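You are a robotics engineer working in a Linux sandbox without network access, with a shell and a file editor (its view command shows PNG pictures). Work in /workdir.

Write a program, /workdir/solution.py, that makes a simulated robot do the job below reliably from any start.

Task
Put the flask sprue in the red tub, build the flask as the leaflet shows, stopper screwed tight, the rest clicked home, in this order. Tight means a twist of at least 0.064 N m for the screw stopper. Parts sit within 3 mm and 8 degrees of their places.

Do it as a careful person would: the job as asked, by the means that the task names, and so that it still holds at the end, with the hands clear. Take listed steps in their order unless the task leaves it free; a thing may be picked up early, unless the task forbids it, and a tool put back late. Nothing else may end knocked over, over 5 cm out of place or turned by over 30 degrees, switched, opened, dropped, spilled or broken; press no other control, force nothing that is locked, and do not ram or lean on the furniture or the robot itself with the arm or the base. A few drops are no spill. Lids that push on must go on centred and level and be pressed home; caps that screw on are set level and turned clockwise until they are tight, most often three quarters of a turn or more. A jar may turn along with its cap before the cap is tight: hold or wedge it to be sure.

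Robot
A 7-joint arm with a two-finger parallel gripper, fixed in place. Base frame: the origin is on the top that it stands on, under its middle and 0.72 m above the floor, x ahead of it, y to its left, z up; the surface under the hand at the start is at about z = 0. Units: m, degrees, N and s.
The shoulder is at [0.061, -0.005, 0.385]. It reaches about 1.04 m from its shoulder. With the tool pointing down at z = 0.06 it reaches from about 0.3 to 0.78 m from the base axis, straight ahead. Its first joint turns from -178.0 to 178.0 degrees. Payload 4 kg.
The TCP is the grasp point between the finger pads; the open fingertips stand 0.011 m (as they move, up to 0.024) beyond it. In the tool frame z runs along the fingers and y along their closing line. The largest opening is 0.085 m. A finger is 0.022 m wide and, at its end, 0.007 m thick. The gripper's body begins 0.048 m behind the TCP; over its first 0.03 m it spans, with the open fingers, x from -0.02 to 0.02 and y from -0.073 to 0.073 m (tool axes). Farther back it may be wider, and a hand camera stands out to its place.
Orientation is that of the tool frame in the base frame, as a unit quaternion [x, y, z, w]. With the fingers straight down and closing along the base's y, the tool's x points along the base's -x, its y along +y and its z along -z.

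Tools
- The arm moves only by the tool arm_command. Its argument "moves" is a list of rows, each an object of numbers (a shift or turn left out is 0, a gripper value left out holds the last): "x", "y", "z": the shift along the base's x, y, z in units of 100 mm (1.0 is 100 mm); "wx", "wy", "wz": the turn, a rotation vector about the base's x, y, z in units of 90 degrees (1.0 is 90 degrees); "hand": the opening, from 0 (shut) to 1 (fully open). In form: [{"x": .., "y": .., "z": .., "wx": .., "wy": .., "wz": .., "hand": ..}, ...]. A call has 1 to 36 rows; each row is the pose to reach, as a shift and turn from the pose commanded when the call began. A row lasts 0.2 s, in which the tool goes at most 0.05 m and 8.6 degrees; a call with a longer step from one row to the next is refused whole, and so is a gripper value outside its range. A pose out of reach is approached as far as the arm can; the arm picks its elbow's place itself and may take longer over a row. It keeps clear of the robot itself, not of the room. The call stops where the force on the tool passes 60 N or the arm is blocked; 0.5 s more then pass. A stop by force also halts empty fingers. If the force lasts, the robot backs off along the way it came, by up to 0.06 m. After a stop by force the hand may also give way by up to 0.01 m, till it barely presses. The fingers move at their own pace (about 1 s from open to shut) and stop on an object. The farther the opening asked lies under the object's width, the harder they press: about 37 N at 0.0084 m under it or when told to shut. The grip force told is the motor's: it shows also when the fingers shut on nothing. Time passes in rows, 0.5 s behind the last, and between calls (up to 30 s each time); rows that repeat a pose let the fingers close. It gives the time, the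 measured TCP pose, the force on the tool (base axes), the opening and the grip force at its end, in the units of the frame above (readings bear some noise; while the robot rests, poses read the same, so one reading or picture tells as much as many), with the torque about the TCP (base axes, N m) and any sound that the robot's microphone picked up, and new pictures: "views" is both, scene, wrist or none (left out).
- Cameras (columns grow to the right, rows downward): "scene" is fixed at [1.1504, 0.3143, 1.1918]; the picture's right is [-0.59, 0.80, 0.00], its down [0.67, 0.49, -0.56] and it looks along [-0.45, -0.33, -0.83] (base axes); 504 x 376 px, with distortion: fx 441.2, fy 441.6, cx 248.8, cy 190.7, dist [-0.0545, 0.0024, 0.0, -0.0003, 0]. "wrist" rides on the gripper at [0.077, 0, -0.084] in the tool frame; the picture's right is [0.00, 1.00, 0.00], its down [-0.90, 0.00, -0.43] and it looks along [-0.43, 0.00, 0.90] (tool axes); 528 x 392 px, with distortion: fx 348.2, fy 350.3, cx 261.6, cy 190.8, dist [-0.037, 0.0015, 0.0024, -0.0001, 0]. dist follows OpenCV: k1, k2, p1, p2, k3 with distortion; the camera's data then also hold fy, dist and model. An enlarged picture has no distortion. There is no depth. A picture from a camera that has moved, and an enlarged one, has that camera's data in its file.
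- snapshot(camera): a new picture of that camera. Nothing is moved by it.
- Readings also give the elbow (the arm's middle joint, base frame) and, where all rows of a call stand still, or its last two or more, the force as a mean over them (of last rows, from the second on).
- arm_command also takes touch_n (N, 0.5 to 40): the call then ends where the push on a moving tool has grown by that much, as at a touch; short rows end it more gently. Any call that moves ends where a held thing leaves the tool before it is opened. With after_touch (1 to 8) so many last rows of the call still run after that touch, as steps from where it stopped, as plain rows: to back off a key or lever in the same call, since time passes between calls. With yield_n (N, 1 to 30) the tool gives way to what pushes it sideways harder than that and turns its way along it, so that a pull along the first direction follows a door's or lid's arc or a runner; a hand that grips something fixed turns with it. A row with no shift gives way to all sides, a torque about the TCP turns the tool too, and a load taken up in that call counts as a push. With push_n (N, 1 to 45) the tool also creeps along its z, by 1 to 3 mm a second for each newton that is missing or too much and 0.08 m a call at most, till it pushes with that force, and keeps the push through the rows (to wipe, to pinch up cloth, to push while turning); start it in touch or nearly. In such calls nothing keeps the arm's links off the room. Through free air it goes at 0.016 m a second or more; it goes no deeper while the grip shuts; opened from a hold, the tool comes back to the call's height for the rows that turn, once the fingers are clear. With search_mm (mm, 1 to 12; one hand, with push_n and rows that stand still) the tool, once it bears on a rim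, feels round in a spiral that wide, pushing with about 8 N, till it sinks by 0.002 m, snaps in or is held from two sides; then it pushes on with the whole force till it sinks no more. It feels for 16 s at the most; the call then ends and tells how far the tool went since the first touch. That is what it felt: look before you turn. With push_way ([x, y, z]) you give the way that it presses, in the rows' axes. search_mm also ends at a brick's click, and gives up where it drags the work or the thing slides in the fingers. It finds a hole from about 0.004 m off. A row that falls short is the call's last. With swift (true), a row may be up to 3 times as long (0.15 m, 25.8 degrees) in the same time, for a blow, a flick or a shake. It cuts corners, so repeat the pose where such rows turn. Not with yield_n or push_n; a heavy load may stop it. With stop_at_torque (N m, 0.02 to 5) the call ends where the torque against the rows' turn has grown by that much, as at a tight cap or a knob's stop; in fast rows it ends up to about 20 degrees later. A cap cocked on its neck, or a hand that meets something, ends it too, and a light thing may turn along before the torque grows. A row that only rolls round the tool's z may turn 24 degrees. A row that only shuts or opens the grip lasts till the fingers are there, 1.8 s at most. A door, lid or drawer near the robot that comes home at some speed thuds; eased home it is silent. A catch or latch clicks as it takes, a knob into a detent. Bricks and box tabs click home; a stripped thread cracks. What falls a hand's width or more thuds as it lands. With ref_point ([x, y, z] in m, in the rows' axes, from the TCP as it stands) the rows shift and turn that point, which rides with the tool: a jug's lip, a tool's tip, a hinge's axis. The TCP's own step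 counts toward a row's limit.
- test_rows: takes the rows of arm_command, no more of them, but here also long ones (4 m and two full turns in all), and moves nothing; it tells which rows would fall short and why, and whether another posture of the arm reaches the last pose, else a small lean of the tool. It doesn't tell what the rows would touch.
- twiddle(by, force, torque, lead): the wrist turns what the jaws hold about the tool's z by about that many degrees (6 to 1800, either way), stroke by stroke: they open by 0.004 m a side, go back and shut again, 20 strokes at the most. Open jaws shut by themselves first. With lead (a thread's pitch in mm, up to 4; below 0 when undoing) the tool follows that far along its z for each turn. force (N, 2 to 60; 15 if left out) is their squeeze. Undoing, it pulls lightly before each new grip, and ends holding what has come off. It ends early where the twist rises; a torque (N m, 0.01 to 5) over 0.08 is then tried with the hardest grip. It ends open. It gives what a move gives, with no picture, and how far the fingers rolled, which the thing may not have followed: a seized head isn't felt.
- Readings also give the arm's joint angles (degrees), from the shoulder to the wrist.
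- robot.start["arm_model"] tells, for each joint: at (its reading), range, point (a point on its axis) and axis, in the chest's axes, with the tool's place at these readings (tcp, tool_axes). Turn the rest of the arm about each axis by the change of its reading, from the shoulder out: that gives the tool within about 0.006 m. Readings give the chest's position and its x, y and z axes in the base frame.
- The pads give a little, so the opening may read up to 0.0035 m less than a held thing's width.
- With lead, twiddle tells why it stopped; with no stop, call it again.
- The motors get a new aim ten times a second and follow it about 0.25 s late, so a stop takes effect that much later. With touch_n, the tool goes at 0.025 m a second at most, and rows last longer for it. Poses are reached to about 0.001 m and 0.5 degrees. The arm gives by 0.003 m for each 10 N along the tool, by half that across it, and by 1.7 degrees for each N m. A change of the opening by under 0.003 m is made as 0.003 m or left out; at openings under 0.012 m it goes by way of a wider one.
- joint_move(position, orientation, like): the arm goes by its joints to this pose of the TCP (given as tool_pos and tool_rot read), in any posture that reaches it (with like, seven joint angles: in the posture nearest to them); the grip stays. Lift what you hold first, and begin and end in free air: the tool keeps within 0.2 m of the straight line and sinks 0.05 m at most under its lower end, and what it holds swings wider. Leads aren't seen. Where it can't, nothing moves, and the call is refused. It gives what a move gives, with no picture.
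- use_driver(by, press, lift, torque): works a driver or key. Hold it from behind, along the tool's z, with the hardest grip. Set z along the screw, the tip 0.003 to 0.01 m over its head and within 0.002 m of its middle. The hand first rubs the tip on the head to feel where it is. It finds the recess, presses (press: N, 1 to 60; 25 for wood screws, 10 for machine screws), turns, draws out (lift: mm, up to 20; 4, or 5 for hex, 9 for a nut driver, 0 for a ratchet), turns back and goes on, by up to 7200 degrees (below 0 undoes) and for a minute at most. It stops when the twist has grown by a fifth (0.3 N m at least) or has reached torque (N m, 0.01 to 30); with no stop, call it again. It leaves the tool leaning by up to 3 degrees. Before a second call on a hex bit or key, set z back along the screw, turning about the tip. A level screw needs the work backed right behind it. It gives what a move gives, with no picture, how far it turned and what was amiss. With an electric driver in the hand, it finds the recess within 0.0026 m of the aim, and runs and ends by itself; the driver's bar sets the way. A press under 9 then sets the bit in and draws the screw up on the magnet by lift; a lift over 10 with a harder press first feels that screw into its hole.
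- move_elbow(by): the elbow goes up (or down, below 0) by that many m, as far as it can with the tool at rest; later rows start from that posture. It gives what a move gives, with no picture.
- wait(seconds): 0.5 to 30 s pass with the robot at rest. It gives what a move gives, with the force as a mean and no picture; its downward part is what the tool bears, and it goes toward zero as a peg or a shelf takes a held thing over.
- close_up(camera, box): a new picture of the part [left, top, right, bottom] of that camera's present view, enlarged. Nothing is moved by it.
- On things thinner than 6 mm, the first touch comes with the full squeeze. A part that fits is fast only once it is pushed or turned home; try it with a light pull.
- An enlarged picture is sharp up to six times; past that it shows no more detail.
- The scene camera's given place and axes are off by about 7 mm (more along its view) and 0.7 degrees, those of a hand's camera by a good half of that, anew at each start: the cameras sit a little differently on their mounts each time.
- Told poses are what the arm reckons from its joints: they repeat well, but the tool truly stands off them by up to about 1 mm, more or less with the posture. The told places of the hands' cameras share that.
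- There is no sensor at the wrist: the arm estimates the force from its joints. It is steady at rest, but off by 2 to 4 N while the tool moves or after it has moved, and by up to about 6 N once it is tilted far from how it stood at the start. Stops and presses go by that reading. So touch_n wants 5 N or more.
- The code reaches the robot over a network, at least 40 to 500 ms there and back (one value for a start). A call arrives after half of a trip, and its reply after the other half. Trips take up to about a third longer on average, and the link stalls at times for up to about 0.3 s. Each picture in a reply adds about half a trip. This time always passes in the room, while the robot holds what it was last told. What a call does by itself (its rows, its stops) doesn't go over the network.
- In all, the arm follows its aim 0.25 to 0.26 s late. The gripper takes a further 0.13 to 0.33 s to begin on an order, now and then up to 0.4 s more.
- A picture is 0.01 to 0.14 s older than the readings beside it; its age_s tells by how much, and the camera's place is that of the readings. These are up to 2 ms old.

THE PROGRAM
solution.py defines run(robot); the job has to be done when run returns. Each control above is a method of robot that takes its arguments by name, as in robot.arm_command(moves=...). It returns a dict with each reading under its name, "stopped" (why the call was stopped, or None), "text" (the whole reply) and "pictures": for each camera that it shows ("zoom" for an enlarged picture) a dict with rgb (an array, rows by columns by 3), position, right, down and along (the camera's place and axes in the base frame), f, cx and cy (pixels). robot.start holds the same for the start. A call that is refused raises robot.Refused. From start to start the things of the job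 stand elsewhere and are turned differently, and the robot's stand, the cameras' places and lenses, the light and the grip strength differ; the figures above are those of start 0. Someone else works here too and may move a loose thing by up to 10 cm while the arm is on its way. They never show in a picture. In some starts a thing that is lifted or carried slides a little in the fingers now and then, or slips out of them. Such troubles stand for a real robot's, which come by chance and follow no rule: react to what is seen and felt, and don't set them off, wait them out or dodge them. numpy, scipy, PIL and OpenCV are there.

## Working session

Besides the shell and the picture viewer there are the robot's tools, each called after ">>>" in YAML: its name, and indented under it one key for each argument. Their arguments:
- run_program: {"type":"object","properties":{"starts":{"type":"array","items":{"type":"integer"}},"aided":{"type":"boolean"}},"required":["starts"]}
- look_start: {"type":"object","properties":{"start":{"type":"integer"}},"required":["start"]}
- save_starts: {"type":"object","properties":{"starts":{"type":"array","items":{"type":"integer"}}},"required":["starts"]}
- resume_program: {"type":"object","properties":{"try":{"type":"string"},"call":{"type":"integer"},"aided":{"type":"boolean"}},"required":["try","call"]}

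Start 0 reads:
t: 0.0
tool_pos: [0.5253, -0.14, 0.3277]
tool_rot: [0.0, 1.0, 0.0, 0.0]
wrist_force: [0.0, 0.0, 0.0]
torque: [0.0, 0.0, 0.0]
grip_width: 0.0851
finger_force: 0.1
joint angles: [12.8, 33.1, 48.9, 86.1, -25.6, 72.4, -140.7]
elbow: [0.2899, 0.044, 0.7351]
chest position: [0.0001, 0.0, 0.3848]
chest axes: [[1.0, 0.0, 0.0], [0.0, 1.0, 0.0], [0.0, 0.0, 1.0]]
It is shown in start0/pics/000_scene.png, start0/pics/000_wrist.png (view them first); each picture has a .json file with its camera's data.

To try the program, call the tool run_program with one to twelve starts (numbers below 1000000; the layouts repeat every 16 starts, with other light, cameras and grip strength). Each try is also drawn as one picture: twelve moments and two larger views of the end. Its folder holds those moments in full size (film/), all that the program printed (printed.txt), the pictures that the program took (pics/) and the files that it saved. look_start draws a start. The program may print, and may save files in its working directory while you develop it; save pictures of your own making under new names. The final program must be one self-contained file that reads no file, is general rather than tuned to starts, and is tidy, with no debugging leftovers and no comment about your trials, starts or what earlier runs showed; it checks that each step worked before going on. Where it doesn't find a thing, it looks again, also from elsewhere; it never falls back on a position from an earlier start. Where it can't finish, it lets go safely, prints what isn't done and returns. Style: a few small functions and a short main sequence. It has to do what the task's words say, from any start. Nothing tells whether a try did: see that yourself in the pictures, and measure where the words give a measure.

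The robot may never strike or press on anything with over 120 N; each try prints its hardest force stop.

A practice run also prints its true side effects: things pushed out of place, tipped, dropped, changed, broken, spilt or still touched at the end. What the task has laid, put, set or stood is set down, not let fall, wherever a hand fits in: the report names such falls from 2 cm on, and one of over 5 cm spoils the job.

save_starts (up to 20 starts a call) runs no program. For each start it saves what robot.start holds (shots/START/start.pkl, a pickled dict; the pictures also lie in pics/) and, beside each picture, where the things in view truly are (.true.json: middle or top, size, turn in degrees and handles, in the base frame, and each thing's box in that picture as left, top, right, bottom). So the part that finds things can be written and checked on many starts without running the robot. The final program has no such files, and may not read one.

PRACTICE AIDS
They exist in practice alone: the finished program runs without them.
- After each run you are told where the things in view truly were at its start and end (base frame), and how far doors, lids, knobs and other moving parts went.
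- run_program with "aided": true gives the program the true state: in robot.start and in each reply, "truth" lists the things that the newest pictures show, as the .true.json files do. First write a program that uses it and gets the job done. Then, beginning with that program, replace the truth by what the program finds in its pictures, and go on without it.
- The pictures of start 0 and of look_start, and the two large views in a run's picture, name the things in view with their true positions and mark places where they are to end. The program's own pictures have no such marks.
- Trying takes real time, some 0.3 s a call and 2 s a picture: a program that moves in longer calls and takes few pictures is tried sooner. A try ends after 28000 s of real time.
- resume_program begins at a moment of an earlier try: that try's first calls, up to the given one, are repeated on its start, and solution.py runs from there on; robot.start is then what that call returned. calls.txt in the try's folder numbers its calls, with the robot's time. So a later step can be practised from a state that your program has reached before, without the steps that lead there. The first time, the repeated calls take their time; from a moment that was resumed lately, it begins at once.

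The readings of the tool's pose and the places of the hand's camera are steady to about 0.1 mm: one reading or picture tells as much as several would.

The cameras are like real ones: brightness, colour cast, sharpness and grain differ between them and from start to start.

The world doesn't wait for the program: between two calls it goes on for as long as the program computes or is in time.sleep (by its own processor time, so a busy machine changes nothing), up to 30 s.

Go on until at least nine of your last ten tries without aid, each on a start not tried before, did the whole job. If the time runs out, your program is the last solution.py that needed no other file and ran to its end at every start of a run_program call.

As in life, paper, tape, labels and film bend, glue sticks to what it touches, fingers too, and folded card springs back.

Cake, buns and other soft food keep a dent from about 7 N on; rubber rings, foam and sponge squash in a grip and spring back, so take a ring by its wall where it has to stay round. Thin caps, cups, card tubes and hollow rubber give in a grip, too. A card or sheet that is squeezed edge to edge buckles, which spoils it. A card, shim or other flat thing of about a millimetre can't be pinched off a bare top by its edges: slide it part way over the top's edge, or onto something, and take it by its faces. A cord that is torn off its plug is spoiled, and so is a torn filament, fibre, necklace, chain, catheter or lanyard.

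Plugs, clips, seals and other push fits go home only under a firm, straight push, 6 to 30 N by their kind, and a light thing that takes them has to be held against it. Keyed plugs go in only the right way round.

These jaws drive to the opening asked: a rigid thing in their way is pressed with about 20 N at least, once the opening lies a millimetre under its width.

```bash
cd /workdir && ls -laR . | head -50 && cat start0/pics/*.json
```

```text
.:
total 16
drwxr-xr-x  4 agent agent 4096 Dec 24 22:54 .
drwxr-xr-x 22 root  root  4096 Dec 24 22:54 ..
drwxr-xr-x  2 agent agent 4096 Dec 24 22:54 pics
drwxr-xr-x  3 agent agent 4096 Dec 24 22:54 start0

./pics:
total 8
drwxr-xr-x 2 agent agent 4096 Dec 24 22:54 .
drwxr-xr-x 4 agent agent 4096 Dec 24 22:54 ..

./start0:
total 12
drwxr-xr-x 3 agent agent 4096 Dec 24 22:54 .
drwxr-xr-x 4 agent agent 4096 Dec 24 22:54 ..
drwxr-xr-x 2 agent agent 4096 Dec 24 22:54 pics

./start0/pics:
total 616
drwxr-xr-x 2 agent agent   4096 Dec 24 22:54 .
drwxr-xr-x 3 agent agent   4096 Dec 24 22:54 ..
-rw-r--r-- 1 agent agent    274 Jan  1  1970 000_scene.json
-rw-r--r-- 1 agent agent 305097 Jan  1  1970 000_scene.png
-rw-r--r-- 1 agent agent    273 Jan  1  1970 000_wrist.json
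-rw-r--r-- 1 agent agent 304796 Jan  1  1970 000_wrist.png
{"position": [1.1504, 0.3143, 1.1918], "right": [-0.5948, 0.8039, 0.0], "down": [0.6683, 0.4945, -0.5557], "along": [-0.4468, -0.3305, -0.8314], "f": 441.2, "cx": 248.8, "cy": 190.7, "fy": 441.6, "dist": [-0.0545, 0.0024, 0.0, -0.0003, 0], "model": "radial", "age_s": 0.046}{"position": [0.4477, -0.1399, 0.4122], "right": [-0.0018, 1.0, -0.001], "down": [0.902, 0.0021, 0.4316], "along": [0.4316, -0.0001, -0.902], "f": 348.2, "cx": 261.6, "cy": 190.8, "fy": 350.3, "dist": [-0.037, 0.0015, 0.0024, -0.0001, 0], "model": "radial", "age_s": 0.042}
```

View /workdir/start0/pics/000_scene.png

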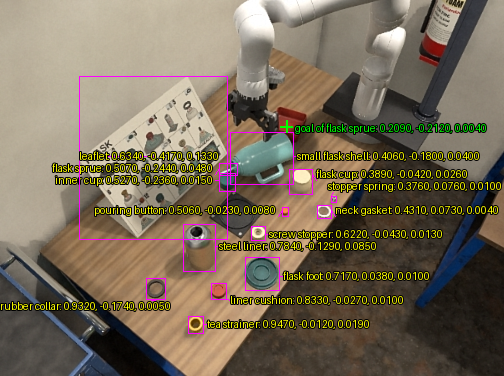

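View /workdir/start0/pics/000_wrist.png

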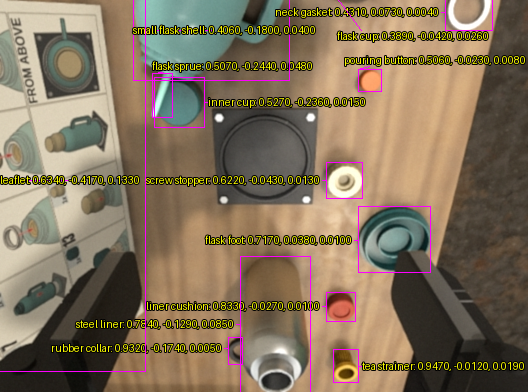

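>>> save_starts:
  starts: [0,1,2,3,4,5,6,7,8,9,10,11,12,13,14,15]

```text
shots/0: start.pkl, pics/000_scene.true.json, pics/000_wrist.true.json
shots/1: start.pkl, pics/000_scene.true.json, pics/000_wrist.true.json
shots/2: start.pkl, pics/000_scene.true.json, pics/000_wrist.true.json
shots/3: start.pkl, pics/000_scene.true.json, pics/000_wrist.true.json
shots/4: start.pkl, pics/000_scene.true.json, pics/000_wrist.true.json
shots/5: start.pkl, pics/000_scene.true.json, pics/000_wrist.true.json
shots/6: start.pkl, pics/000_scene.true.json, pics/000_wrist.true.json
shots/7: start.pkl, pics/000_scene.true.json, pics/000_wrist.true.json
shots/8: start.pkl, pics/000_scene.true.json, pics/000_wrist.true.json
shots/9: start.pkl, pics/000_scene.true.json, pics/000_wrist.true.json
shots/10: start.pkl, pics/000_scene.true.json, pics/000_wrist.true.json
shots/11: start.pkl, pics/000_scene.true.json, pics/000_wrist.true.json
shots/12: start.pkl, pics/000_scene.true.json, pics/000_wrist.true.json
shots/13: start.pkl, pics/000_scene.true.json, pics/000_wrist.true.json
shots/14: start.pkl, pics/000_scene.true.json, pics/000_wrist.true.json
shots/15: start.pkl, pics/000_scene.true.json, pics/000_wrist.true.json
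```

```bash
cd /workdir && nproc && free -g && python3 -V && pip list 2>/dev/null
```

```text
2
               total        used        free      shared  buff/cache   available
Mem:               3           0           3           0           0           3
Swap:              0           0           0
Python 3.13.15
```

```bash
cd /workdir && ls -R shots/0; cat shots/0/pics/000_scene.true.json; echo; cat shots/0/pics/000_wrist.true.json; echo; python3 -c "
import pickle,numpy as np,cv2,scipy,PIL
print(np.__version__,cv2.__version__,scipy.__version__,PIL.__version__)
s=pickle.load(open('shots/0/start.pkl','rb'))
for k,v in s.items():
    if k=='pictures':
        for c,p in v.items(): print(c,{a:(b if a!='rgb' else b.shape) for a,b in p.items()})
    else: print(k,v)
"; python3 -c "import matplotlib" ; python3 -c "import sklearn"; python3 -c "import torch"; which gcc g++ cc
```

```text
shots/0:
pics
start.pkl

shots/0/pics:
000_scene.json
000_scene.png
000_scene.true.json
000_wrist.json
000_wrist.png
000_wrist.true.json
{"time_s": 0.0, "things": [{"name": "flask sprue", "centre": [0.507, -0.244, 0.048], "size": [0.043, 0.008, 0.063], "yaw": 65.0, "tilt": 90, "foot_top_z": [0.033, 0.062], "box": [219, 163, 237, 175]}, {"name": "red tub", "top": [0.209, -0.212, 0.004], "size": [0.102, 0.102], "yaw": -75.0}, {"name": "flask foot", "centre": [0.717, 0.038, 0.01], "size": [0.098, 0.098, 0.02], "yaw": -177.0, "tilt": 0, "foot_top_z": [0.0, 0.02], "box": [245, 257, 279, 290]}, {"name": "liner cushion", "centre": [0.833, -0.027, 0.01], "size": [0.041, 0.041, 0.02], "yaw": -122.0, "tilt": 0, "foot_top_z": [0.0, 0.02], "box": [211, 283, 226, 299]}, {"name": "steel liner", "centre": [0.784, -0.129, 0.085], "size": [0.078, 0.078, 0.169], "yaw": -139.0, "tilt": 0, "foot_top_z": [0.0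, 0.169], "box": [183, 224, 215, 271]}, {"name": "rubber collar", "centre": [0.932, -0.174, 0.005], "size": [0.054, 0.054, 0.01], "yaw": -71.0, "tilt": 0, "foot_top_z": [0.0, 0.01], "box": [146, 278, 165, 299]}, {"name": "tea strainer", "centre": [0.947, -0.012, 0.019], "size": [0.038, 0.038, 0.037], "yaw": 34.0, "tilt": 0, "foot_top_z": [0.0, 0.037], "box": [188, 316, 203, 333]}, {"name": "stopper spring", "centre": [0.376, 0.076, 0.01], "size": [0.013, 0.013, 0.02], "yaw": 92.0, "tilt": 0, "foot_top_z": [0.0, 0.02], "box": [331, 196, 336, 202]}, {"name": "inner cup", "centre": [0.527, -0.236, 0.015], "size": [0.05, 0.05, 0.03], "yaw": 42.0, "tilt": 0, "foot_top_z": [0.0, 0.03], "box": [219, 173, 235, 191]}, {"name": "small flask shell", "centre": [0.406, -0.18, 0.04], "size": [0.132, 0.097, 0.195], "yaw": 65.0, "tilt": 90, "foot_top_z": [-0.035, 0.114], "box": [230, 132, 293, 184]}, {"name": "neck gasket", "centre": [0.431, 0.073, 0.004], "size": [0.044, 0.044, 0.008], "yaw": -121.0, "tilt": 0, "foot_top_z": [0.0, 0.008], "box": [317, 205, 331, 218]}, {"name": "screw stopper", "centre": [0.622, -0.043, 0.013], "size": [0.042, 0.042, 0.025], "yaw": -175.0, "tilt": 0, "foot_top_z": [0.0, 0.025], "box": [251, 226, 265, 240]}, {"name": "pouring button", "centre": [0.506, -0.023, 0.008], "size": [0.022, 0.022, 0.016], "yaw": 57.0, "tilt": 0, "foot_top_z": [0.0, 0.016], "box": [282, 207, 288, 216]}, {"name": "flask cup", "centre": [0.389, -0.042, 0.026], "size": [0.069, 0.069, 0.052], "yaw": -74.0, "tilt": 0, "foot_top_z": [0.0, 0.052], "box": [289, 169, 312, 194]}, {"name": "leaflet", "centre": [0.634, -0.417, 0.133], "size": [0.42, 0.193, 0.265], "yaw": 178.0, "tilt": 0, "foot_top_z": [0.0, 0.265], "box": [79, 76, 227, 239]}]}
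{"time_s": 0.0, "things": [{"name": "flask sprue", "centre": [0.507, -0.244, 0.048], "size": [0.043, 0.008, 0.063], "yaw": 65.0, "tilt": 90, "foot_top_z": [0.033, 0.062], "box": [152, 73, 172, 117]}, {"name": "red tub", "top": [0.209, -0.212, 0.004], "size": [0.102, 0.102], "yaw": -75.0}, {"name": "flask foot", "centre": [0.717, 0.038, 0.01], "size": [0.098, 0.098, 0.02], "yaw": -177.0, "tilt": 0, "foot_top_z": [0.0, 0.02], "box": [358, 206, 430, 272]}, {"name": "liner cushion", "centre": [0.833, -0.027, 0.01], "size": [0.041, 0.041, 0.02], "yaw": -122.0, "tilt": 0, "foot_top_z": [0.0, 0.02], "box": [326, 292, 355, 321]}, {"name": "steel liner", "centre": [0.784, -0.129, 0.085], "size": [0.078, 0.078, 0.169], "yaw": -139.0, "tilt": 0, "foot_top_z": [0.0, 0.169], "box": [240, 256, 310, 394]}, {"name": "rubber collar", "centre": [0.932, -0.174, 0.005], "size": [0.054, 0.054, 0.01], "yaw": -71.0, "tilt": 0, "foot_top_z": [0.0, 0.01], "box": [228, 337, 242, 364]}, {"name": "tea strainer", "centre": [0.947, -0.012, 0.019], "size": [0.038, 0.038, 0.037], "yaw": 34.0, "tilt": 0, "foot_top_z": [0.0, 0.037], "box": [333, 349, 358, 382]}, {"name": "stopper spring", "centre": [0.376, 0.076, 0.01], "size": [0.013, 0.013, 0.02], "yaw": 92.0, "tilt": 0, "foot_top_z": [0.0, 0.02]}, {"name": "inner cup", "centre": [0.527, -0.236, 0.015], "size": [0.05, 0.05, 0.03], "yaw": 42.0, "tilt": 0, "foot_top_z": [0.0, 0.03], "box": [154, 77, 204, 127]}, {"name": "small flask shell", "centre": [0.406, -0.18, 0.04], "size": [0.132, 0.097, 0.195], "yaw": 65.0, "tilt": 90, "foot_top_z": [-0.035, 0.114], "box": [133, -14, 289, 80]}, {"name": "neck gasket", "centre": [0.431, 0.073, 0.004], "size": [0.044, 0.044, 0.008], "yaw": -121.0, "tilt": 0, "foot_top_z": [0.0, 0.008], "box": [445, -11, 492, 30]},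 {"name": "screw stopper", "centre": [0.622, -0.043, 0.013], "size": [0.042, 0.042, 0.025], "yaw": -175.0, "tilt": 0, "foot_top_z": [0.0, 0.025], "box": [326, 162, 362, 198]}, {"name": "pouring button", "centre": [0.506, -0.023, 0.008], "size": [0.022, 0.022, 0.016], "yaw": 57.0, "tilt": 0, "foot_top_z": [0.0, 0.016], "box": [358, 69, 381, 91]}, {"name": "flask cup", "centre": [0.389, -0.042, 0.026], "size": [0.069, 0.069, 0.052], "yaw": -74.0, "tilt": 0, "foot_top_z": [0.0, 0.052], "box": [337, -13, 386, -2]}, {"name": "leaflet", "centre": [0.634, -0.417, 0.133], "size": [0.42, 0.193, 0.265], "yaw": 178.0, "tilt": 0, "foot_top_z": [0.0, 0.265], "box": [-8, -5, 145, 371]}]}
2.3.5 4.12.0 1.16.1 12.3.0
stopped None
text t: 0.0
tool_pos: [0.5253, -0.14, 0.3277]
tool_rot: [0.0, 1.0, 0.0, 0.0]
wrist_force: [0.0, 0.0, 0.0]
torque: [0.0, 0.0, 0.0]
grip_width: 0.0851
finger_force: 0.1
joint angles: [12.8, 33.1, 48.9, 86.1, -25.6, 72.4, -140.7]
elbow: [0.2899, 0.044, 0.7351]
chest position: [0.0001, 0.0, 0.3848]
chest axes: [[1.0, 0.0, 0.0], [0.0, 1.0, 0.0], [0.0, 0.0, 1.0]]
t 0.0
tool_pos [0.5253, -0.14, 0.3277]
tool_rot [0.0, 1.0, 0.0, 0.0]
wrist_force [0.0, 0.0, 0.0]
torque [0.0, 0.0, 0.0]
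grip_width 0.0851
finger_force 0.1
joint angles [12.8, 33.1, 48.9, 86.1, -25.6, 72.4, -140.7]
elbow [0.2899, 0.044, 0.7351]
chest position [0.0001, 0.0, 0.3848]
chest axes [[1.0, 0.0, 0.0], [0.0, 1.0, 0.0], [0.0, 0.0, 1.0]]
scene {'position': array([1.1504, 0.3143, 1.1918]), 'right': array([-0.5948,  0.8039,  0.    ]), 'down': array([ 0.6683,  0.4945, -0.5557]), 'along': array([-0.4468, -0.3305, -0.8314]), 'f': 441.2, 'cx': 248.8, 'cy': 190.7, 'fy': 441.6, 'dist': array([-0.0545,  0.0024,  0.    , -0.0003,  0.    ]), 'model': 'radial', 'age_s': 0.046, 'rgb': (376, 504, 3)}
wrist {'position': array([ 0.4477, -0.1399,  0.4122]), 'right': array([-0.0018,  1.    , -0.001 ]), 'down': array([0.902 , 0.0021, 0.4316]), 'along': array([ 4.316e-01, -1.000e-04, -9.020e-01]), 'f': 348.2, 'cx': 261.6, 'cy': 190.8, 'fy': 350.3, 'dist': array([-0.037 ,  0.0015,  0.0024, -0.0001,  0.    ]), 'model': 'radial', 'age_s': 0.042, 'rgb': (392, 528, 3)}
arm_model {'at': [12.78, 33.12, 48.9, 86.12, -25.59, 72.43, -140.73], 'range': [[-175.0, 175.0], [-126.0, 126.0], [-175.0, 175.0], [2.0, 145.0], [-175.0, 175.0], [-117.0, 117.0], [-175.0, 175.0]], 'point': [[0.06, 0.0, -0.1283], [0.0612, -0.0052, 0.0], [0.1747, 0.014, 0.1762], [0.2898, 0.0444, 0.3498], [0.4466, -0.0764, 0.2843], [0.5249, -0.1402, 0.2523], [0.5251, -0.1401, 0.0849]], 'axis': [[0.0, 0.0, 1.0], [-0.2212, 0.9752, 0.0], [-0.5329, -0.1209, -0.8375], [0.4701, 0.7807, -0.4118], [-0.738, 0.6035, 0.3018], [0.633, 0.7741, 0.0], [-0.0001, 0.0001, 1.0]], 'slides': [False, False, False, False, False, False, False], 'tcp': [0.5251, -0.1401, -0.0572], 'tool_axes': [[-1.0, 0.0, -0.0001], [0.0, 1.0, -0.0001], [0.0001, -0.0001, -1.0]]}Traceback (most recent call last):
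  File "<string>", line 1, in <module>
    import matplotlib
ModuleNotFoundError: No module named 'matplotlib'
Traceback (most recent call last):
  File "<string>", line 1, in <module>
    import sklearn
ModuleNotFoundError: No module named 'sklearn'
Traceback (most recent call last):
  File "<string>", line 1, in <module>
    import torch
ModuleNotFoundError: No module named 'torch'
which: no gcc in (/usr/local/sbin:/usr/local/bin:/usr/sbin:/usr/bin:/sbin:/bin)
which: no g++ in (/usr/local/sbin:/usr/local/bin:/usr/sbin:/usr/bin:/sbin:/bin)
which: no cc in (/usr/local/sbin:/usr/local/bin:/usr/sbin:/usr/bin:/sbin:/bin)
```

```bash
cd /workdir && mkdir -p tmp && cat > tmp/m.py <<'E'
import pickle,numpy as np,cv2,json
for cam in ('scene','wrist'):
  for g in range(4):
    ims=[]
    for i in range(g*4,g*4+4):
        s=pickle.load(open(f'shots/{i}/start.pkl','rb'))
        im=cv2.resize(s['pictures'][cam]['rgb'][:,:,::-1],None,fx=1.8,fy=1.8,interpolation=cv2.INTER_CUBIC)
        cv2.putText(im,str(i),(10,30),0,1,(0,255,255),2)
        ims.append(im)
    cv2.imwrite(f'tmp/{cam}{g}.png',np.vstack([np.hstack(ims[:2]),np.hstack(ims[2:])]))
for i in range(16):
    s=pickle.load(open(f'shots/{i}/start.pkl','rb'))
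    print(i,s['tool_pos'],s['joint angles'],s['pictures']['scene']['position'])
    for t in json.load(open(f'shots/{i}/pics/000_scene.true.json'))['things']:
        print('   ',t['name'],t.get('centre',t.get('top')),t['size'],t['yaw'],t.get('tilt'))
E
python3 tmp/m.py
```

```text
0 [0.5253, -0.14, 0.3277] [12.8, 33.1, 48.9, 86.1, -25.6, 72.4, -140.7] [1.1504 0.3143 1.1918]
    flask sprue [0.507, -0.244, 0.048] [0.043, 0.008, 0.063] 65.0 90
    red tub [0.209, -0.212, 0.004] [0.102, 0.102] -75.0 None
    flask foot [0.717, 0.038, 0.01] [0.098, 0.098, 0.02] -177.0 0
    liner cushion [0.833, -0.027, 0.01] [0.041, 0.041, 0.02] -122.0 0
    steel liner [0.784, -0.129, 0.085] [0.078, 0.078, 0.169] -139.0 0
    rubber collar [0.932, -0.174, 0.005] [0.054, 0.054, 0.01] -71.0 0
    tea strainer [0.947, -0.012, 0.019] [0.038, 0.038, 0.037] 34.0 0
    stopper spring [0.376, 0.076, 0.01] [0.013, 0.013, 0.02] 92.0 0
    inner cup [0.527, -0.236, 0.015] [0.05, 0.05, 0.03] 42.0 0
    small flask shell [0.406, -0.18, 0.04] [0.132, 0.097, 0.195] 65.0 90
    neck gasket [0.431, 0.073, 0.004] [0.044, 0.044, 0.008] -121.0 0
    screw stopper [0.622, -0.043, 0.013] [0.042, 0.042, 0.025] -175.0 0
    pouring button [0.506, -0.023, 0.008] [0.022, 0.022, 0.016] 57.0 0
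    flask cup [0.389, -0.042, 0.026] [0.069, 0.069, 0.052] -74.0 0
    leaflet [0.634, -0.417, 0.133] [0.42, 0.193, 0.265] 178.0 0
1 [0.5302, 0.1228, 0.3437] [-13.5, 34.9, -48.1, 81.9, 26.1, 74.7, 143.5] [1.1371 0.084  0.8285]
    flask sprue [0.347, -0.108, 0.048] [0.043, 0.008, 0.063] -145.0 90
    red tub [0.229, -0.268, 0.004] [0.102, 0.102] -154.0 None
    flask foot [0.903, -0.003, 0.01] [0.098, 0.098, 0.02] -88.0 0
    liner cushion [0.761, -0.003, 0.01] [0.041, 0.041, 0.02] -1.0 0
    steel liner [0.74, -0.213, 0.085] [0.078, 0.078, 0.169] -107.0 0
    rubber collar [0.893, -0.219, 0.005] [0.054, 0.054, 0.01] -14.0 0
    tea strainer [0.564, 0.059, 0.019] [0.038, 0.038, 0.037] -19.0 0
    stopper spring [0.62, -0.008, 0.01] [0.013, 0.013, 0.02] -136.0 0
    inner cup [0.62, -0.245, 0.015] [0.05, 0.05, 0.03] 115.0 0
    small flask shell [0.403, -0.213, 0.04] [0.132, 0.097, 0.195] -145.0 90
    neck gasket [0.551, -0.034, 0.004] [0.044, 0.044, 0.008] -22.0 0
    screw stopper [0.496, 0.063, 0.013] [0.042, 0.042, 0.025] 20.0 0
    pouring button [0.42, -0.006, 0.008] [0.022, 0.022, 0.016] -74.0 0
    flask cup [0.342, 0.0, 0.026] [0.069, 0.069, 0.052] -84.0 0
2 [0.1164, 0.4445, 0.3013] [76.5, 25.1, -8.7, 94.9, 4.2, 60.3, 93.4] [0.9966 0.7751 0.8174]
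    flask sprue [0.402, 0.233, 0.048] [0.043, 0.008, 0.063] 86.0 90
    red tub [0.086, 0.329, 0.004] [0.102, 0.102] -155.0 None
    flask foot [0.696, 0.41, 0.01] [0.098, 0.098, 0.02] -130.0 0
    liner cushion [0.855, 0.263, 0.01] [0.041, 0.041, 0.02] 67.0 0
    steel liner [0.685, 0.202, 0.085] [0.078, 0.078, 0.169] 163.0 0
    rubber collar [0.85, 0.396, 0.005] [0.054, 0.054, 0.01] -7.0 0
    tea strainer [0.545, 0.429, 0.019] [0.038, 0.038, 0.037] 93.0 0
    stopper spring [0.414, 0.192, 0.01] [0.013, 0.013, 0.02] 80.0 0
    inner cup [0.466, 0.382, 0.015] [0.05, 0.05, 0.03] -161.0 0
    small flask shell [0.285, 0.256, 0.04] [0.132, 0.097, 0.195] 86.0 90
    neck gasket [0.208, 0.433, 0.004] [0.044, 0.044, 0.008] -173.0 0
    screw stopper [0.231, 0.36, 0.013] [0.042, 0.042, 0.025] -25.0 0
    pouring button [0.479, 0.474, 0.008] [0.022, 0.022, 0.016] 164.0 0
    flask cup [0.37, 0.36, 0.026] [0.069, 0.069, 0.052] -97.0 0
    red tub [0.086, 0.329, 0.023] [0.11, 0.11, 0.045] -155.0 0
3 [0.4323, 0.329, 0.4001] [39.1, 26.5, -3.7, 73.0, 1.7, 80.5, 137.2] [-0.2994  0.7154  0.7366]
    flask sprue [0.315, 0.23, 0.216] [0.043, 0.008, 0.063] 165.0 0
    red tub [0.122, 0.333, 0.004] [0.102, 0.102] -172.0 None
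    flask foot [0.889, 0.233, 0.01] [0.098, 0.098, 0.02] -28.0 0
    liner cushion [0.612, 0.166, 0.01] [0.041, 0.041, 0.02] -38.0 0
    steel liner [0.665, 0.277, 0.085] [0.078, 0.078, 0.169] 26.0 0
    rubber collar [0.761, 0.139, 0.005] [0.054, 0.054, 0.01] 116.0 0
    tea strainer [0.752, 0.385, 0.019] [0.038, 0.038, 0.037] -53.0 0
    stopper spring [0.208, 0.386, 0.01] [0.013, 0.013, 0.02] 33.0 0
    inner cup [0.425, 0.472, 0.015] [0.05, 0.05, 0.03] 139.0 0
    small flask shell [0.298, 0.234, 0.098] [0.132, 0.097, 0.195] 165.0 0
    neck gasket [0.2, 0.507, 0.004] [0.044, 0.044, 0.008] 56.0 0
    screw stopper [0.091, 0.483, 0.013] [0.042, 0.042, 0.025] 146.0 0
    pouring button [0.41, 0.163, 0.008] [0.022, 0.022, 0.016] -16.0 0
    flask cup [0.269, 0.387, 0.026] [0.069, 0.069, 0.052] 94.0 0
    leaflet [0.453, 0.011, 0.133] [0.42, 0.193, 0.265] -178.0 0
4 [0.5124, 0.181, 0.3464] [-5.3, 34.3, -46.3, 81.2, 25.0, 74.9, 137.5] [1.0461 0.3037 0.8919]
    flask sprue [0.587, -0.184, 0.048] [0.043, 0.008, 0.063] 83.0 90
    red tub [0.212, -0.25, 0.004] [0.102, 0.102] 163.0 None
    flask foot [0.733, 0.021, 0.01] [0.098, 0.098, 0.02] -83.0 0
    liner cushion [0.574, 0.036, 0.01] [0.041, 0.041, 0.02] 175.0 0
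    steel liner [0.834, -0.166, 0.085] [0.078, 0.078, 0.169] -107.0 0
    rubber collar [0.938, 0.003, 0.005] [0.054, 0.054, 0.01] -118.0 0
    tea strainer [0.721, -0.154, 0.019] [0.038, 0.038, 0.037] -46.0 0
    inner cup [0.337, -0.089, 0.015] [0.05, 0.05, 0.03] 167.0 0
    small flask shell [0.472, -0.154, 0.04] [0.132, 0.097, 0.195] 83.0 90
    neck gasket [0.351, -0.002, 0.004] [0.044, 0.044, 0.008] 174.0 0
    screw stopper [0.449, -0.005, 0.013] [0.042, 0.042, 0.025] 155.0 0
    pouring button [0.267, -0.127, 0.008] [0.022, 0.022, 0.016] 62.0 0
    flask cup [0.162, -0.096, 0.026] [0.069, 0.069, 0.052] -33.0 0
5 [0.5388, 0.0712, 0.2627] [-22.9, 43.3, -54.3, 90.1, 37.5, 66.4, 140.4] [ 1.1154 -0.7842  1.007 ]
    flask sprue [0.438, -0.198, 0.048] [0.043, 0.008, 0.063] -20.0 90
    red tub [0.717, -0.096, 0.004] [0.102, 0.102] -178.0 None
    flask foot [0.196, -0.291, 0.01] [0.098, 0.098, 0.02] 131.0 0
    liner cushion [0.086, -0.156, 0.01] [0.041, 0.041, 0.02] -134.0 0
    steel liner [0.202, -0.044, 0.085] [0.078, 0.078, 0.169] -32.0 0
    rubber collar [0.014, -0.242, 0.005] [0.054, 0.054, 0.01] -103.0 0
    tea strainer [0.055, -0.327, 0.019] [0.038, 0.038, 0.037] -20.0 0
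    stopper spring [0.379, -0.321, 0.01] [0.013, 0.013, 0.02] 143.0 0
    inner cup [0.534, -0.252, 0.015] [0.05, 0.05, 0.03] -26.0 0
    small flask shell [0.494, -0.093, 0.04] [0.132, 0.097, 0.195] -20.0 90
    neck gasket [0.312, -0.291, 0.004] [0.044, 0.044, 0.008] 29.0 0
    screw stopper [0.745, -0.271, 0.013] [0.042, 0.042, 0.025] 119.0 0
    pouring button [0.592, -0.053, 0.008] [0.022, 0.022, 0.016] 19.0 0
    flask cup [0.629, -0.298, 0.026] [0.069, 0.069, 0.052] 113.0 0
    leaflet [0.389, 0.15, 0.133] [0.42, 0.193, 0.265] 3.0 0
    red tub [0.717, -0.096, 0.023] [0.11, 0.11, 0.045] -178.0 0
6 [0.457, 0.0518, 0.3907] [-36.3, 25.5, -64.2, 92.1, 23.4, 77.2, 149.1] [1.7555 0.7195 1.2103]
    flask sprue [0.415, -0.195, 0.216] [0.043, 0.008, 0.063] 153.0 0
    flask foot [0.795, 0.014, 0.01] [0.098, 0.098, 0.02] -160.0 0
    liner cushion [0.743, -0.242, 0.01] [0.041, 0.041, 0.02] -44.0 0
    steel liner [0.753, -0.136, 0.085] [0.078, 0.078, 0.169] 143.0 0
    rubber collar [0.982, -0.031, 0.005] [0.054, 0.054, 0.01] -163.0 0
    tea strainer [0.998, -0.171, 0.019] [0.038, 0.038, 0.037] -11.0 0
    stopper spring [0.555, -0.231, 0.01] [0.013, 0.013, 0.02] -26.0 0
    inner cup [0.44, 0.005, 0.015] [0.05, 0.05, 0.03] 80.0 0
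    small flask shell [0.4, -0.187, 0.098] [0.132, 0.097, 0.195] 153.0 0
    neck gasket [0.556, 0.017, 0.004] [0.044, 0.044, 0.008] -48.0 0
    screw stopper [0.304, -0.042, 0.013] [0.042, 0.042, 0.025] 43.0 0
    pouring button [0.496, -0.056, 0.008] [0.022, 0.022, 0.016] 176.0 0
    flask cup [0.207, -0.056, 0.026] [0.069, 0.069, 0.052] -8.0 0
7 [0.4666, 0.2797, 0.3478] [21.3, 29.3, -21.0, 80.5, 10.5, 71.9, 136.8] [0.0869 0.3652 0.8752]
    flask sprue [0.364, -0.095, 0.048] [0.043, 0.008, 0.063] -152.0 90
    red tub [0.211, -0.209, 0.004] [0.102, 0.102] -175.0 None
    flask foot [0.777, 0.014, 0.01] [0.098, 0.098, 0.02] -40.0 0
    liner cushion [0.566, 0.047, 0.01] [0.041, 0.041, 0.02] 14.0 0
    steel liner [0.82, -0.117, 0.085] [0.078, 0.078, 0.169] -8.0 0
    rubber collar [0.988, -0.089, 0.005] [0.054, 0.054, 0.01] -29.0 0
    tea strainer [0.895, 0.029, 0.019] [0.038, 0.038, 0.037] -36.0 0
    stopper spring [0.572, -0.01, 0.01] [0.013, 0.013, 0.02] 64.0 0
    inner cup [0.464, 0.074, 0.015] [0.05, 0.05, 0.03] 106.0 0
    small flask shell [0.406, -0.207, 0.04] [0.132, 0.097, 0.195] -152.0 90
    neck gasket [0.719, -0.221, 0.004] [0.044, 0.044, 0.008] 163.0 0
    screw stopper [0.492, -0.031, 0.013] [0.042, 0.042, 0.025] 161.0 0
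    pouring button [0.426, -0.015, 0.008] [0.022, 0.022, 0.016] 140.0 0
    flask cup [0.237, -0.039, 0.026] [0.069, 0.069, 0.052] -95.0 0
8 [0.355, -0.3147, 0.3273] [-44.2, 20.9, 4.0, 95.8, -1.6, 63.4, -131.5] [1.4132 0.5604 0.8718]
    flask sprue [0.372, -0.015, 0.048] [0.043, 0.008, 0.063] 173.0 90
    red tub [0.21, -0.207, 0.004] [0.102, 0.102] 170.0 None
    flask foot [0.675, 0.005, 0.01] [0.098, 0.098, 0.02] -110.0 0
    liner cushion [0.919, 0.032, 0.01] [0.041, 0.041, 0.02] 76.0 0
    steel liner [0.824, -0.24, 0.085] [0.078, 0.078, 0.169] 97.0 0
    rubber collar [0.716, -0.149, 0.005] [0.054, 0.054, 0.01] 172.0 0
    tea strainer [0.871, -0.069, 0.019] [0.038, 0.038, 0.037] -48.0 0
    stopper spring [0.524, -0.246, 0.01] [0.013, 0.013, 0.02] 150.0 0
    inner cup [0.465, 0.045, 0.015] [0.05, 0.05, 0.03] -166.0 0
    small flask shell [0.342, -0.131, 0.04] [0.132, 0.097, 0.195] 173.0 90
    neck gasket [0.325, 0.021, 0.004] [0.044, 0.044, 0.008] 134.0 0
    screw stopper [0.492, -0.143, 0.013] [0.042, 0.042, 0.025] 103.0 0
    pouring button [0.576, 0.012, 0.008] [0.022, 0.022, 0.016] -115.0 0
    flask cup [0.213, 0.018, 0.026] [0.069, 0.069, 0.052] -19.0 0
    leaflet [0.469, -0.402, 0.133] [0.42, 0.193, 0.265] 175.0 0
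    red tub [0.21, -0.207, 0.023] [0.11, 0.11, 0.045] 170.0 0
9 [0.4886, -0.1715, 0.337] [5.3, 27.4, 41.5, 89.9, -19.0, 69.9, -140.4] [ 1.7209 -0.7674  1.0184]
    flask sprue [0.267, -0.417, 0.048] [0.043, 0.008, 0.063] 77.0 90
    flask foot [0.559, -0.534, 0.01] [0.098, 0.098, 0.02] 159.0 0
    liner cushion [0.631, -0.686, 0.01] [0.041, 0.041, 0.02] -135.0 0
    steel liner [0.371, -0.676, 0.085] [0.078, 0.078, 0.169] -137.0 0
    rubber collar [0.454, -0.738, 0.005] [0.054, 0.054, 0.01] -61.0 0
    tea strainer [0.411, -0.439, 0.019] [0.038, 0.038, 0.037] 94.0 0
    stopper spring [0.353, -0.401, 0.01] [0.013, 0.013, 0.02] 93.0 0
    inner cup [0.418, -0.576, 0.015] [0.05, 0.05, 0.03] 86.0 0
    small flask shell [0.155, -0.374, 0.04] [0.132, 0.097, 0.195] 77.0 90
    neck gasket [0.263, -0.396, 0.004] [0.044, 0.044, 0.008] -37.0 0
    screw stopper [0.242, -0.613, 0.013] [0.042, 0.042, 0.025] 10.0 0
    pouring button [0.349, -0.271, 0.008] [0.022, 0.022, 0.016] 108.0 0
    flask cup [0.236, -0.232, 0.026] [0.069, 0.069, 0.052] -67.0 0
10 [0.5361, -0.0928, 0.28] [16.8, 35.4, 45.3, 91.1, -27.1, 64.8, -145.2] [1.0216 0.3727 0.796 ]
    red tub [0.193, -0.206, 0.004] [0.102, 0.102] 178.0 None
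    flask foot [0.727, -0.02, 0.01] [0.098, 0.098, 0.02] -180.0 0
    liner cushion [0.915, 0.039, 0.01] [0.041, 0.041, 0.02] 62.0 0
    steel liner [0.88, -0.06, 0.085] [0.078, 0.078, 0.169] 128.0 0
    rubber collar [0.858, -0.185, 0.005] [0.054, 0.054, 0.01] -46.0 0
    tea strainer [0.739, -0.234, 0.019] [0.038, 0.038, 0.037] 109.0 0
    stopper spring [0.551, 0.065, 0.01] [0.013, 0.013, 0.02] 125.0 0
    inner cup [0.35, -0.026, 0.015] [0.05, 0.05, 0.03] -180.0 0
    small flask shell [0.414, -0.183, 0.04] [0.132, 0.097, 0.195] 4.0 90
    neck gasket [0.509, -0.224, 0.004] [0.044, 0.044, 0.008] 7.0 0
    screw stopper [0.538, -0.021, 0.013] [0.042, 0.042, 0.025] 114.0 0
    pouring button [0.32, 0.063, 0.008] [0.022, 0.022, 0.016] 114.0 0
    flask cup [0.227, -0.024, 0.026] [0.069, 0.069, 0.052] -44.0 0
    leaflet [0.673, -0.38, 0.133] [0.42, 0.193, 0.265] 179.0 0
    red tub [0.193, -0.206, 0.023] [0.11, 0.11, 0.045] 178.0 0
11 [0.0131, -0.4594, 0.4059] [-86.6, 21.4, 14.1, 80.2, -5.2, 79.1, -79.1] [ 1.0945 -0.4986  1.247 ]
    flask sprue [0.159, -0.425, 0.216] [0.043, 0.008, 0.063] 114.0 0
    red tub [0.054, -0.229, 0.004] [0.102, 0.102] 149.0 None
    flask foot [0.546, -0.505, 0.01] [0.098, 0.098, 0.02] -62.0 0
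    liner cushion [0.277, -0.454, 0.01] [0.041, 0.041, 0.02] -21.0 0
    steel liner [0.679, -0.594, 0.085] [0.078, 0.078, 0.169] -150.0 0
    rubber collar [0.446, -0.637, 0.005] [0.054, 0.054, 0.01] -5.0 0
    tea strainer [0.553, -0.703, 0.019] [0.038, 0.038, 0.037] -128.0 0
    stopper spring [0.412, -0.398, 0.01] [0.013, 0.013, 0.02] -150.0 0
    inner cup [0.414, -0.482, 0.015] [0.05, 0.05, 0.03] -59.0 0
    small flask shell [0.151, -0.409, 0.098] [0.132, 0.097, 0.195] 114.0 0
    neck gasket [0.347, -0.375, 0.004] [0.044, 0.044, 0.008] 51.0 0
    screw stopper [0.234, -0.596, 0.013] [0.042, 0.042, 0.025] -97.0 0
    pouring button [0.37, -0.316, 0.008] [0.022, 0.022, 0.016] -95.0 0
    flask cup [0.274, -0.259, 0.026] [0.069, 0.069, 0.052] -85.0 0
    leaflet [0.056, -0.629, 0.133] [0.42, 0.193, 0.265] 137.0 0
12 [-0.0083, 0.4354, 0.3385] [94.9, 21.7, -5.3, 92.5, 2.1, 66.0, 79.2] [0.211  1.2652 1.1333]
    flask sprue [0.322, 0.45, 0.048] [0.043, 0.008, 0.063] 151.0 90
    red tub [0.126, 0.234, 0.004] [0.102, 0.102] 139.0 None
    flask foot [0.281, 0.606, 0.01] [0.098, 0.098, 0.02] -128.0 0
    liner cushion [0.494, 0.514, 0.01] [0.041, 0.041, 0.02] -51.0 0
    steel liner [0.455, 0.632, 0.085] [0.078, 0.078, 0.169] 34.0 0
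    rubber collar [0.495, 0.77, 0.005] [0.054, 0.054, 0.01] -33.0 0
    tea strainer [0.538, 0.565, 0.019] [0.038, 0.038, 0.037] -99.0 0
    stopper spring [0.315, 0.522, 0.01] [0.013, 0.013, 0.02] -107.0 0
    inner cup [0.176, 0.437, 0.015] [0.05, 0.05, 0.03] -130.0 0
    small flask shell [0.251, 0.354, 0.04] [0.132, 0.097, 0.195] 151.0 90
    neck gasket [0.407, 0.364, 0.004] [0.044, 0.044, 0.008] -76.0 0
    screw stopper [0.241, 0.491, 0.013] [0.042, 0.042, 0.025] -64.0 0
    pouring button [0.1, 0.476, 0.008] [0.022, 0.022, 0.016] 39.0 0
    flask cup [0.037, 0.343, 0.026] [0.069, 0.069, 0.052] -155.0 0
    red tub [0.126, 0.234, 0.023] [0.11, 0.11, 0.045] 139.0 0
13 [0.48, 0.2114, 0.362] [5.7, 27.7, -32.8, 83.2, 15.2, 73.5, 140.1] [1.2969 0.2392 0.7894]
    flask sprue [0.402, -0.177, 0.216] [0.043, 0.008, 0.063] 165.0 0
    flask foot [0.594, 0.056, 0.01] [0.098, 0.098, 0.02] 74.0 0
    liner cushion [0.466, -0.024, 0.01] [0.041, 0.041, 0.02] 95.0 0
    steel liner [0.905, -0.339, 0.085] [0.078, 0.078, 0.169] 174.0 0
    rubber collar [0.771, -0.139, 0.005] [0.054, 0.054, 0.01] -66.0 0
    tea strainer [0.943, -0.014, 0.019] [0.038, 0.038, 0.037] 125.0 0
    inner cup [0.303, 0.047, 0.015] [0.05, 0.05, 0.03] -159.0 0
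    small flask shell [0.385, -0.173, 0.098] [0.132, 0.097, 0.195] 165.0 0
    neck gasket [0.524, -0.219, 0.004] [0.044, 0.044, 0.008] 52.0 0
    screw stopper [0.691, -0.058, 0.013] [0.042, 0.042, 0.025] -33.0 0
    pouring button [0.546, -0.057, 0.008] [0.022, 0.022, 0.016] -121.0 0
    flask cup [0.362, -0.041, 0.026] [0.069, 0.069, 0.052] -175.0 0
14 [0.5052, 0.2003, 0.2535] [4.0, 37.1, -32.6, 90.4, 22.3, 59.1, 137.1] [1.0295 0.8023 0.761 ]
    flask sprue [0.391, 0.331, 0.048] [0.043, 0.008, 0.063] -175.0 90
    red tub [0.225, 0.253, 0.004] [0.102, 0.102] 176.0 None
    flask foot [0.735, 0.391, 0.01] [0.098, 0.098, 0.02] -123.0 0
    liner cushion [0.557, 0.354, 0.01] [0.041, 0.041, 0.02] 143.0 0
    steel liner [0.892, 0.376, 0.085] [0.078, 0.078, 0.169] 126.0 0
    rubber collar [0.683, 0.159, 0.005] [0.054, 0.054, 0.01] 163.0 0
    tea strainer [0.704, 0.269, 0.019] [0.038, 0.038, 0.037] -112.0 0
    stopper spring [0.711, 0.485, 0.01] [0.013, 0.013, 0.02] -89.0 0
    inner cup [0.321, 0.394, 0.015] [0.05, 0.05, 0.03] -62.0 0
    small flask shell [0.386, 0.211, 0.04] [0.132, 0.097, 0.195] -175.0 90
    neck gasket [0.422, 0.37, 0.004] [0.044, 0.044, 0.008] 159.0 0
    screw stopper [0.607, 0.448, 0.013] [0.042, 0.042, 0.025] 52.0 0
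    pouring button [0.368, 0.459, 0.008] [0.022, 0.022, 0.016] 91.0 0
    flask cup [0.193, 0.423, 0.026] [0.069, 0.069, 0.052] 81.0 0
    leaflet [0.595, -0.005, 0.133] [0.42, 0.193, 0.265] -179.0 0
    red tub [0.225, 0.253, 0.023] [0.11, 0.11, 0.045] 176.0 0
15 [0.5193, 0.1595, 0.3056] [-6.8, 35.9, -43.3, 85.9, 25.6, 68.4, 139.4] [1.1076 0.391  0.7668]
    flask sprue [0.307, -0.114, 0.048] [0.043, 0.008, 0.063] -119.0 90
    red tub [0.206, -0.231, 0.004] [0.102, 0.102] -176.0 None
    flask foot [0.769, -0.037, 0.01] [0.098, 0.098, 0.02] -8.0 0
    liner cushion [0.455, -0.011, 0.01] [0.041, 0.041, 0.02] 106.0 0
    steel liner [0.739, -0.179, 0.085] [0.078, 0.078, 0.169] -113.0 0
    rubber collar [0.896, -0.012, 0.005] [0.054, 0.054, 0.01] 172.0 0
    tea strainer [0.894, 0.06, 0.019] [0.038, 0.038, 0.037] 157.0 0
    stopper spring [0.611, 0.052, 0.01] [0.013, 0.013, 0.02] -97.0 0
    inner cup [0.438, 0.072, 0.015] [0.05, 0.05, 0.03] 29.0 0
    small flask shell [0.404, -0.185, 0.04] [0.132, 0.097, 0.195] -119.0 90
    neck gasket [0.575, -0.25, 0.004] [0.044, 0.044, 0.008] -72.0 0
    screw stopper [0.609, -0.013, 0.013] [0.042, 0.042, 0.025] -62.0 0
    pouring button [0.348, 0.019, 0.008] [0.022, 0.022, 0.016] -138.0 0
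    flask cup [0.233, -0.037, 0.026] [0.069, 0.069, 0.052] 177.0 0
```

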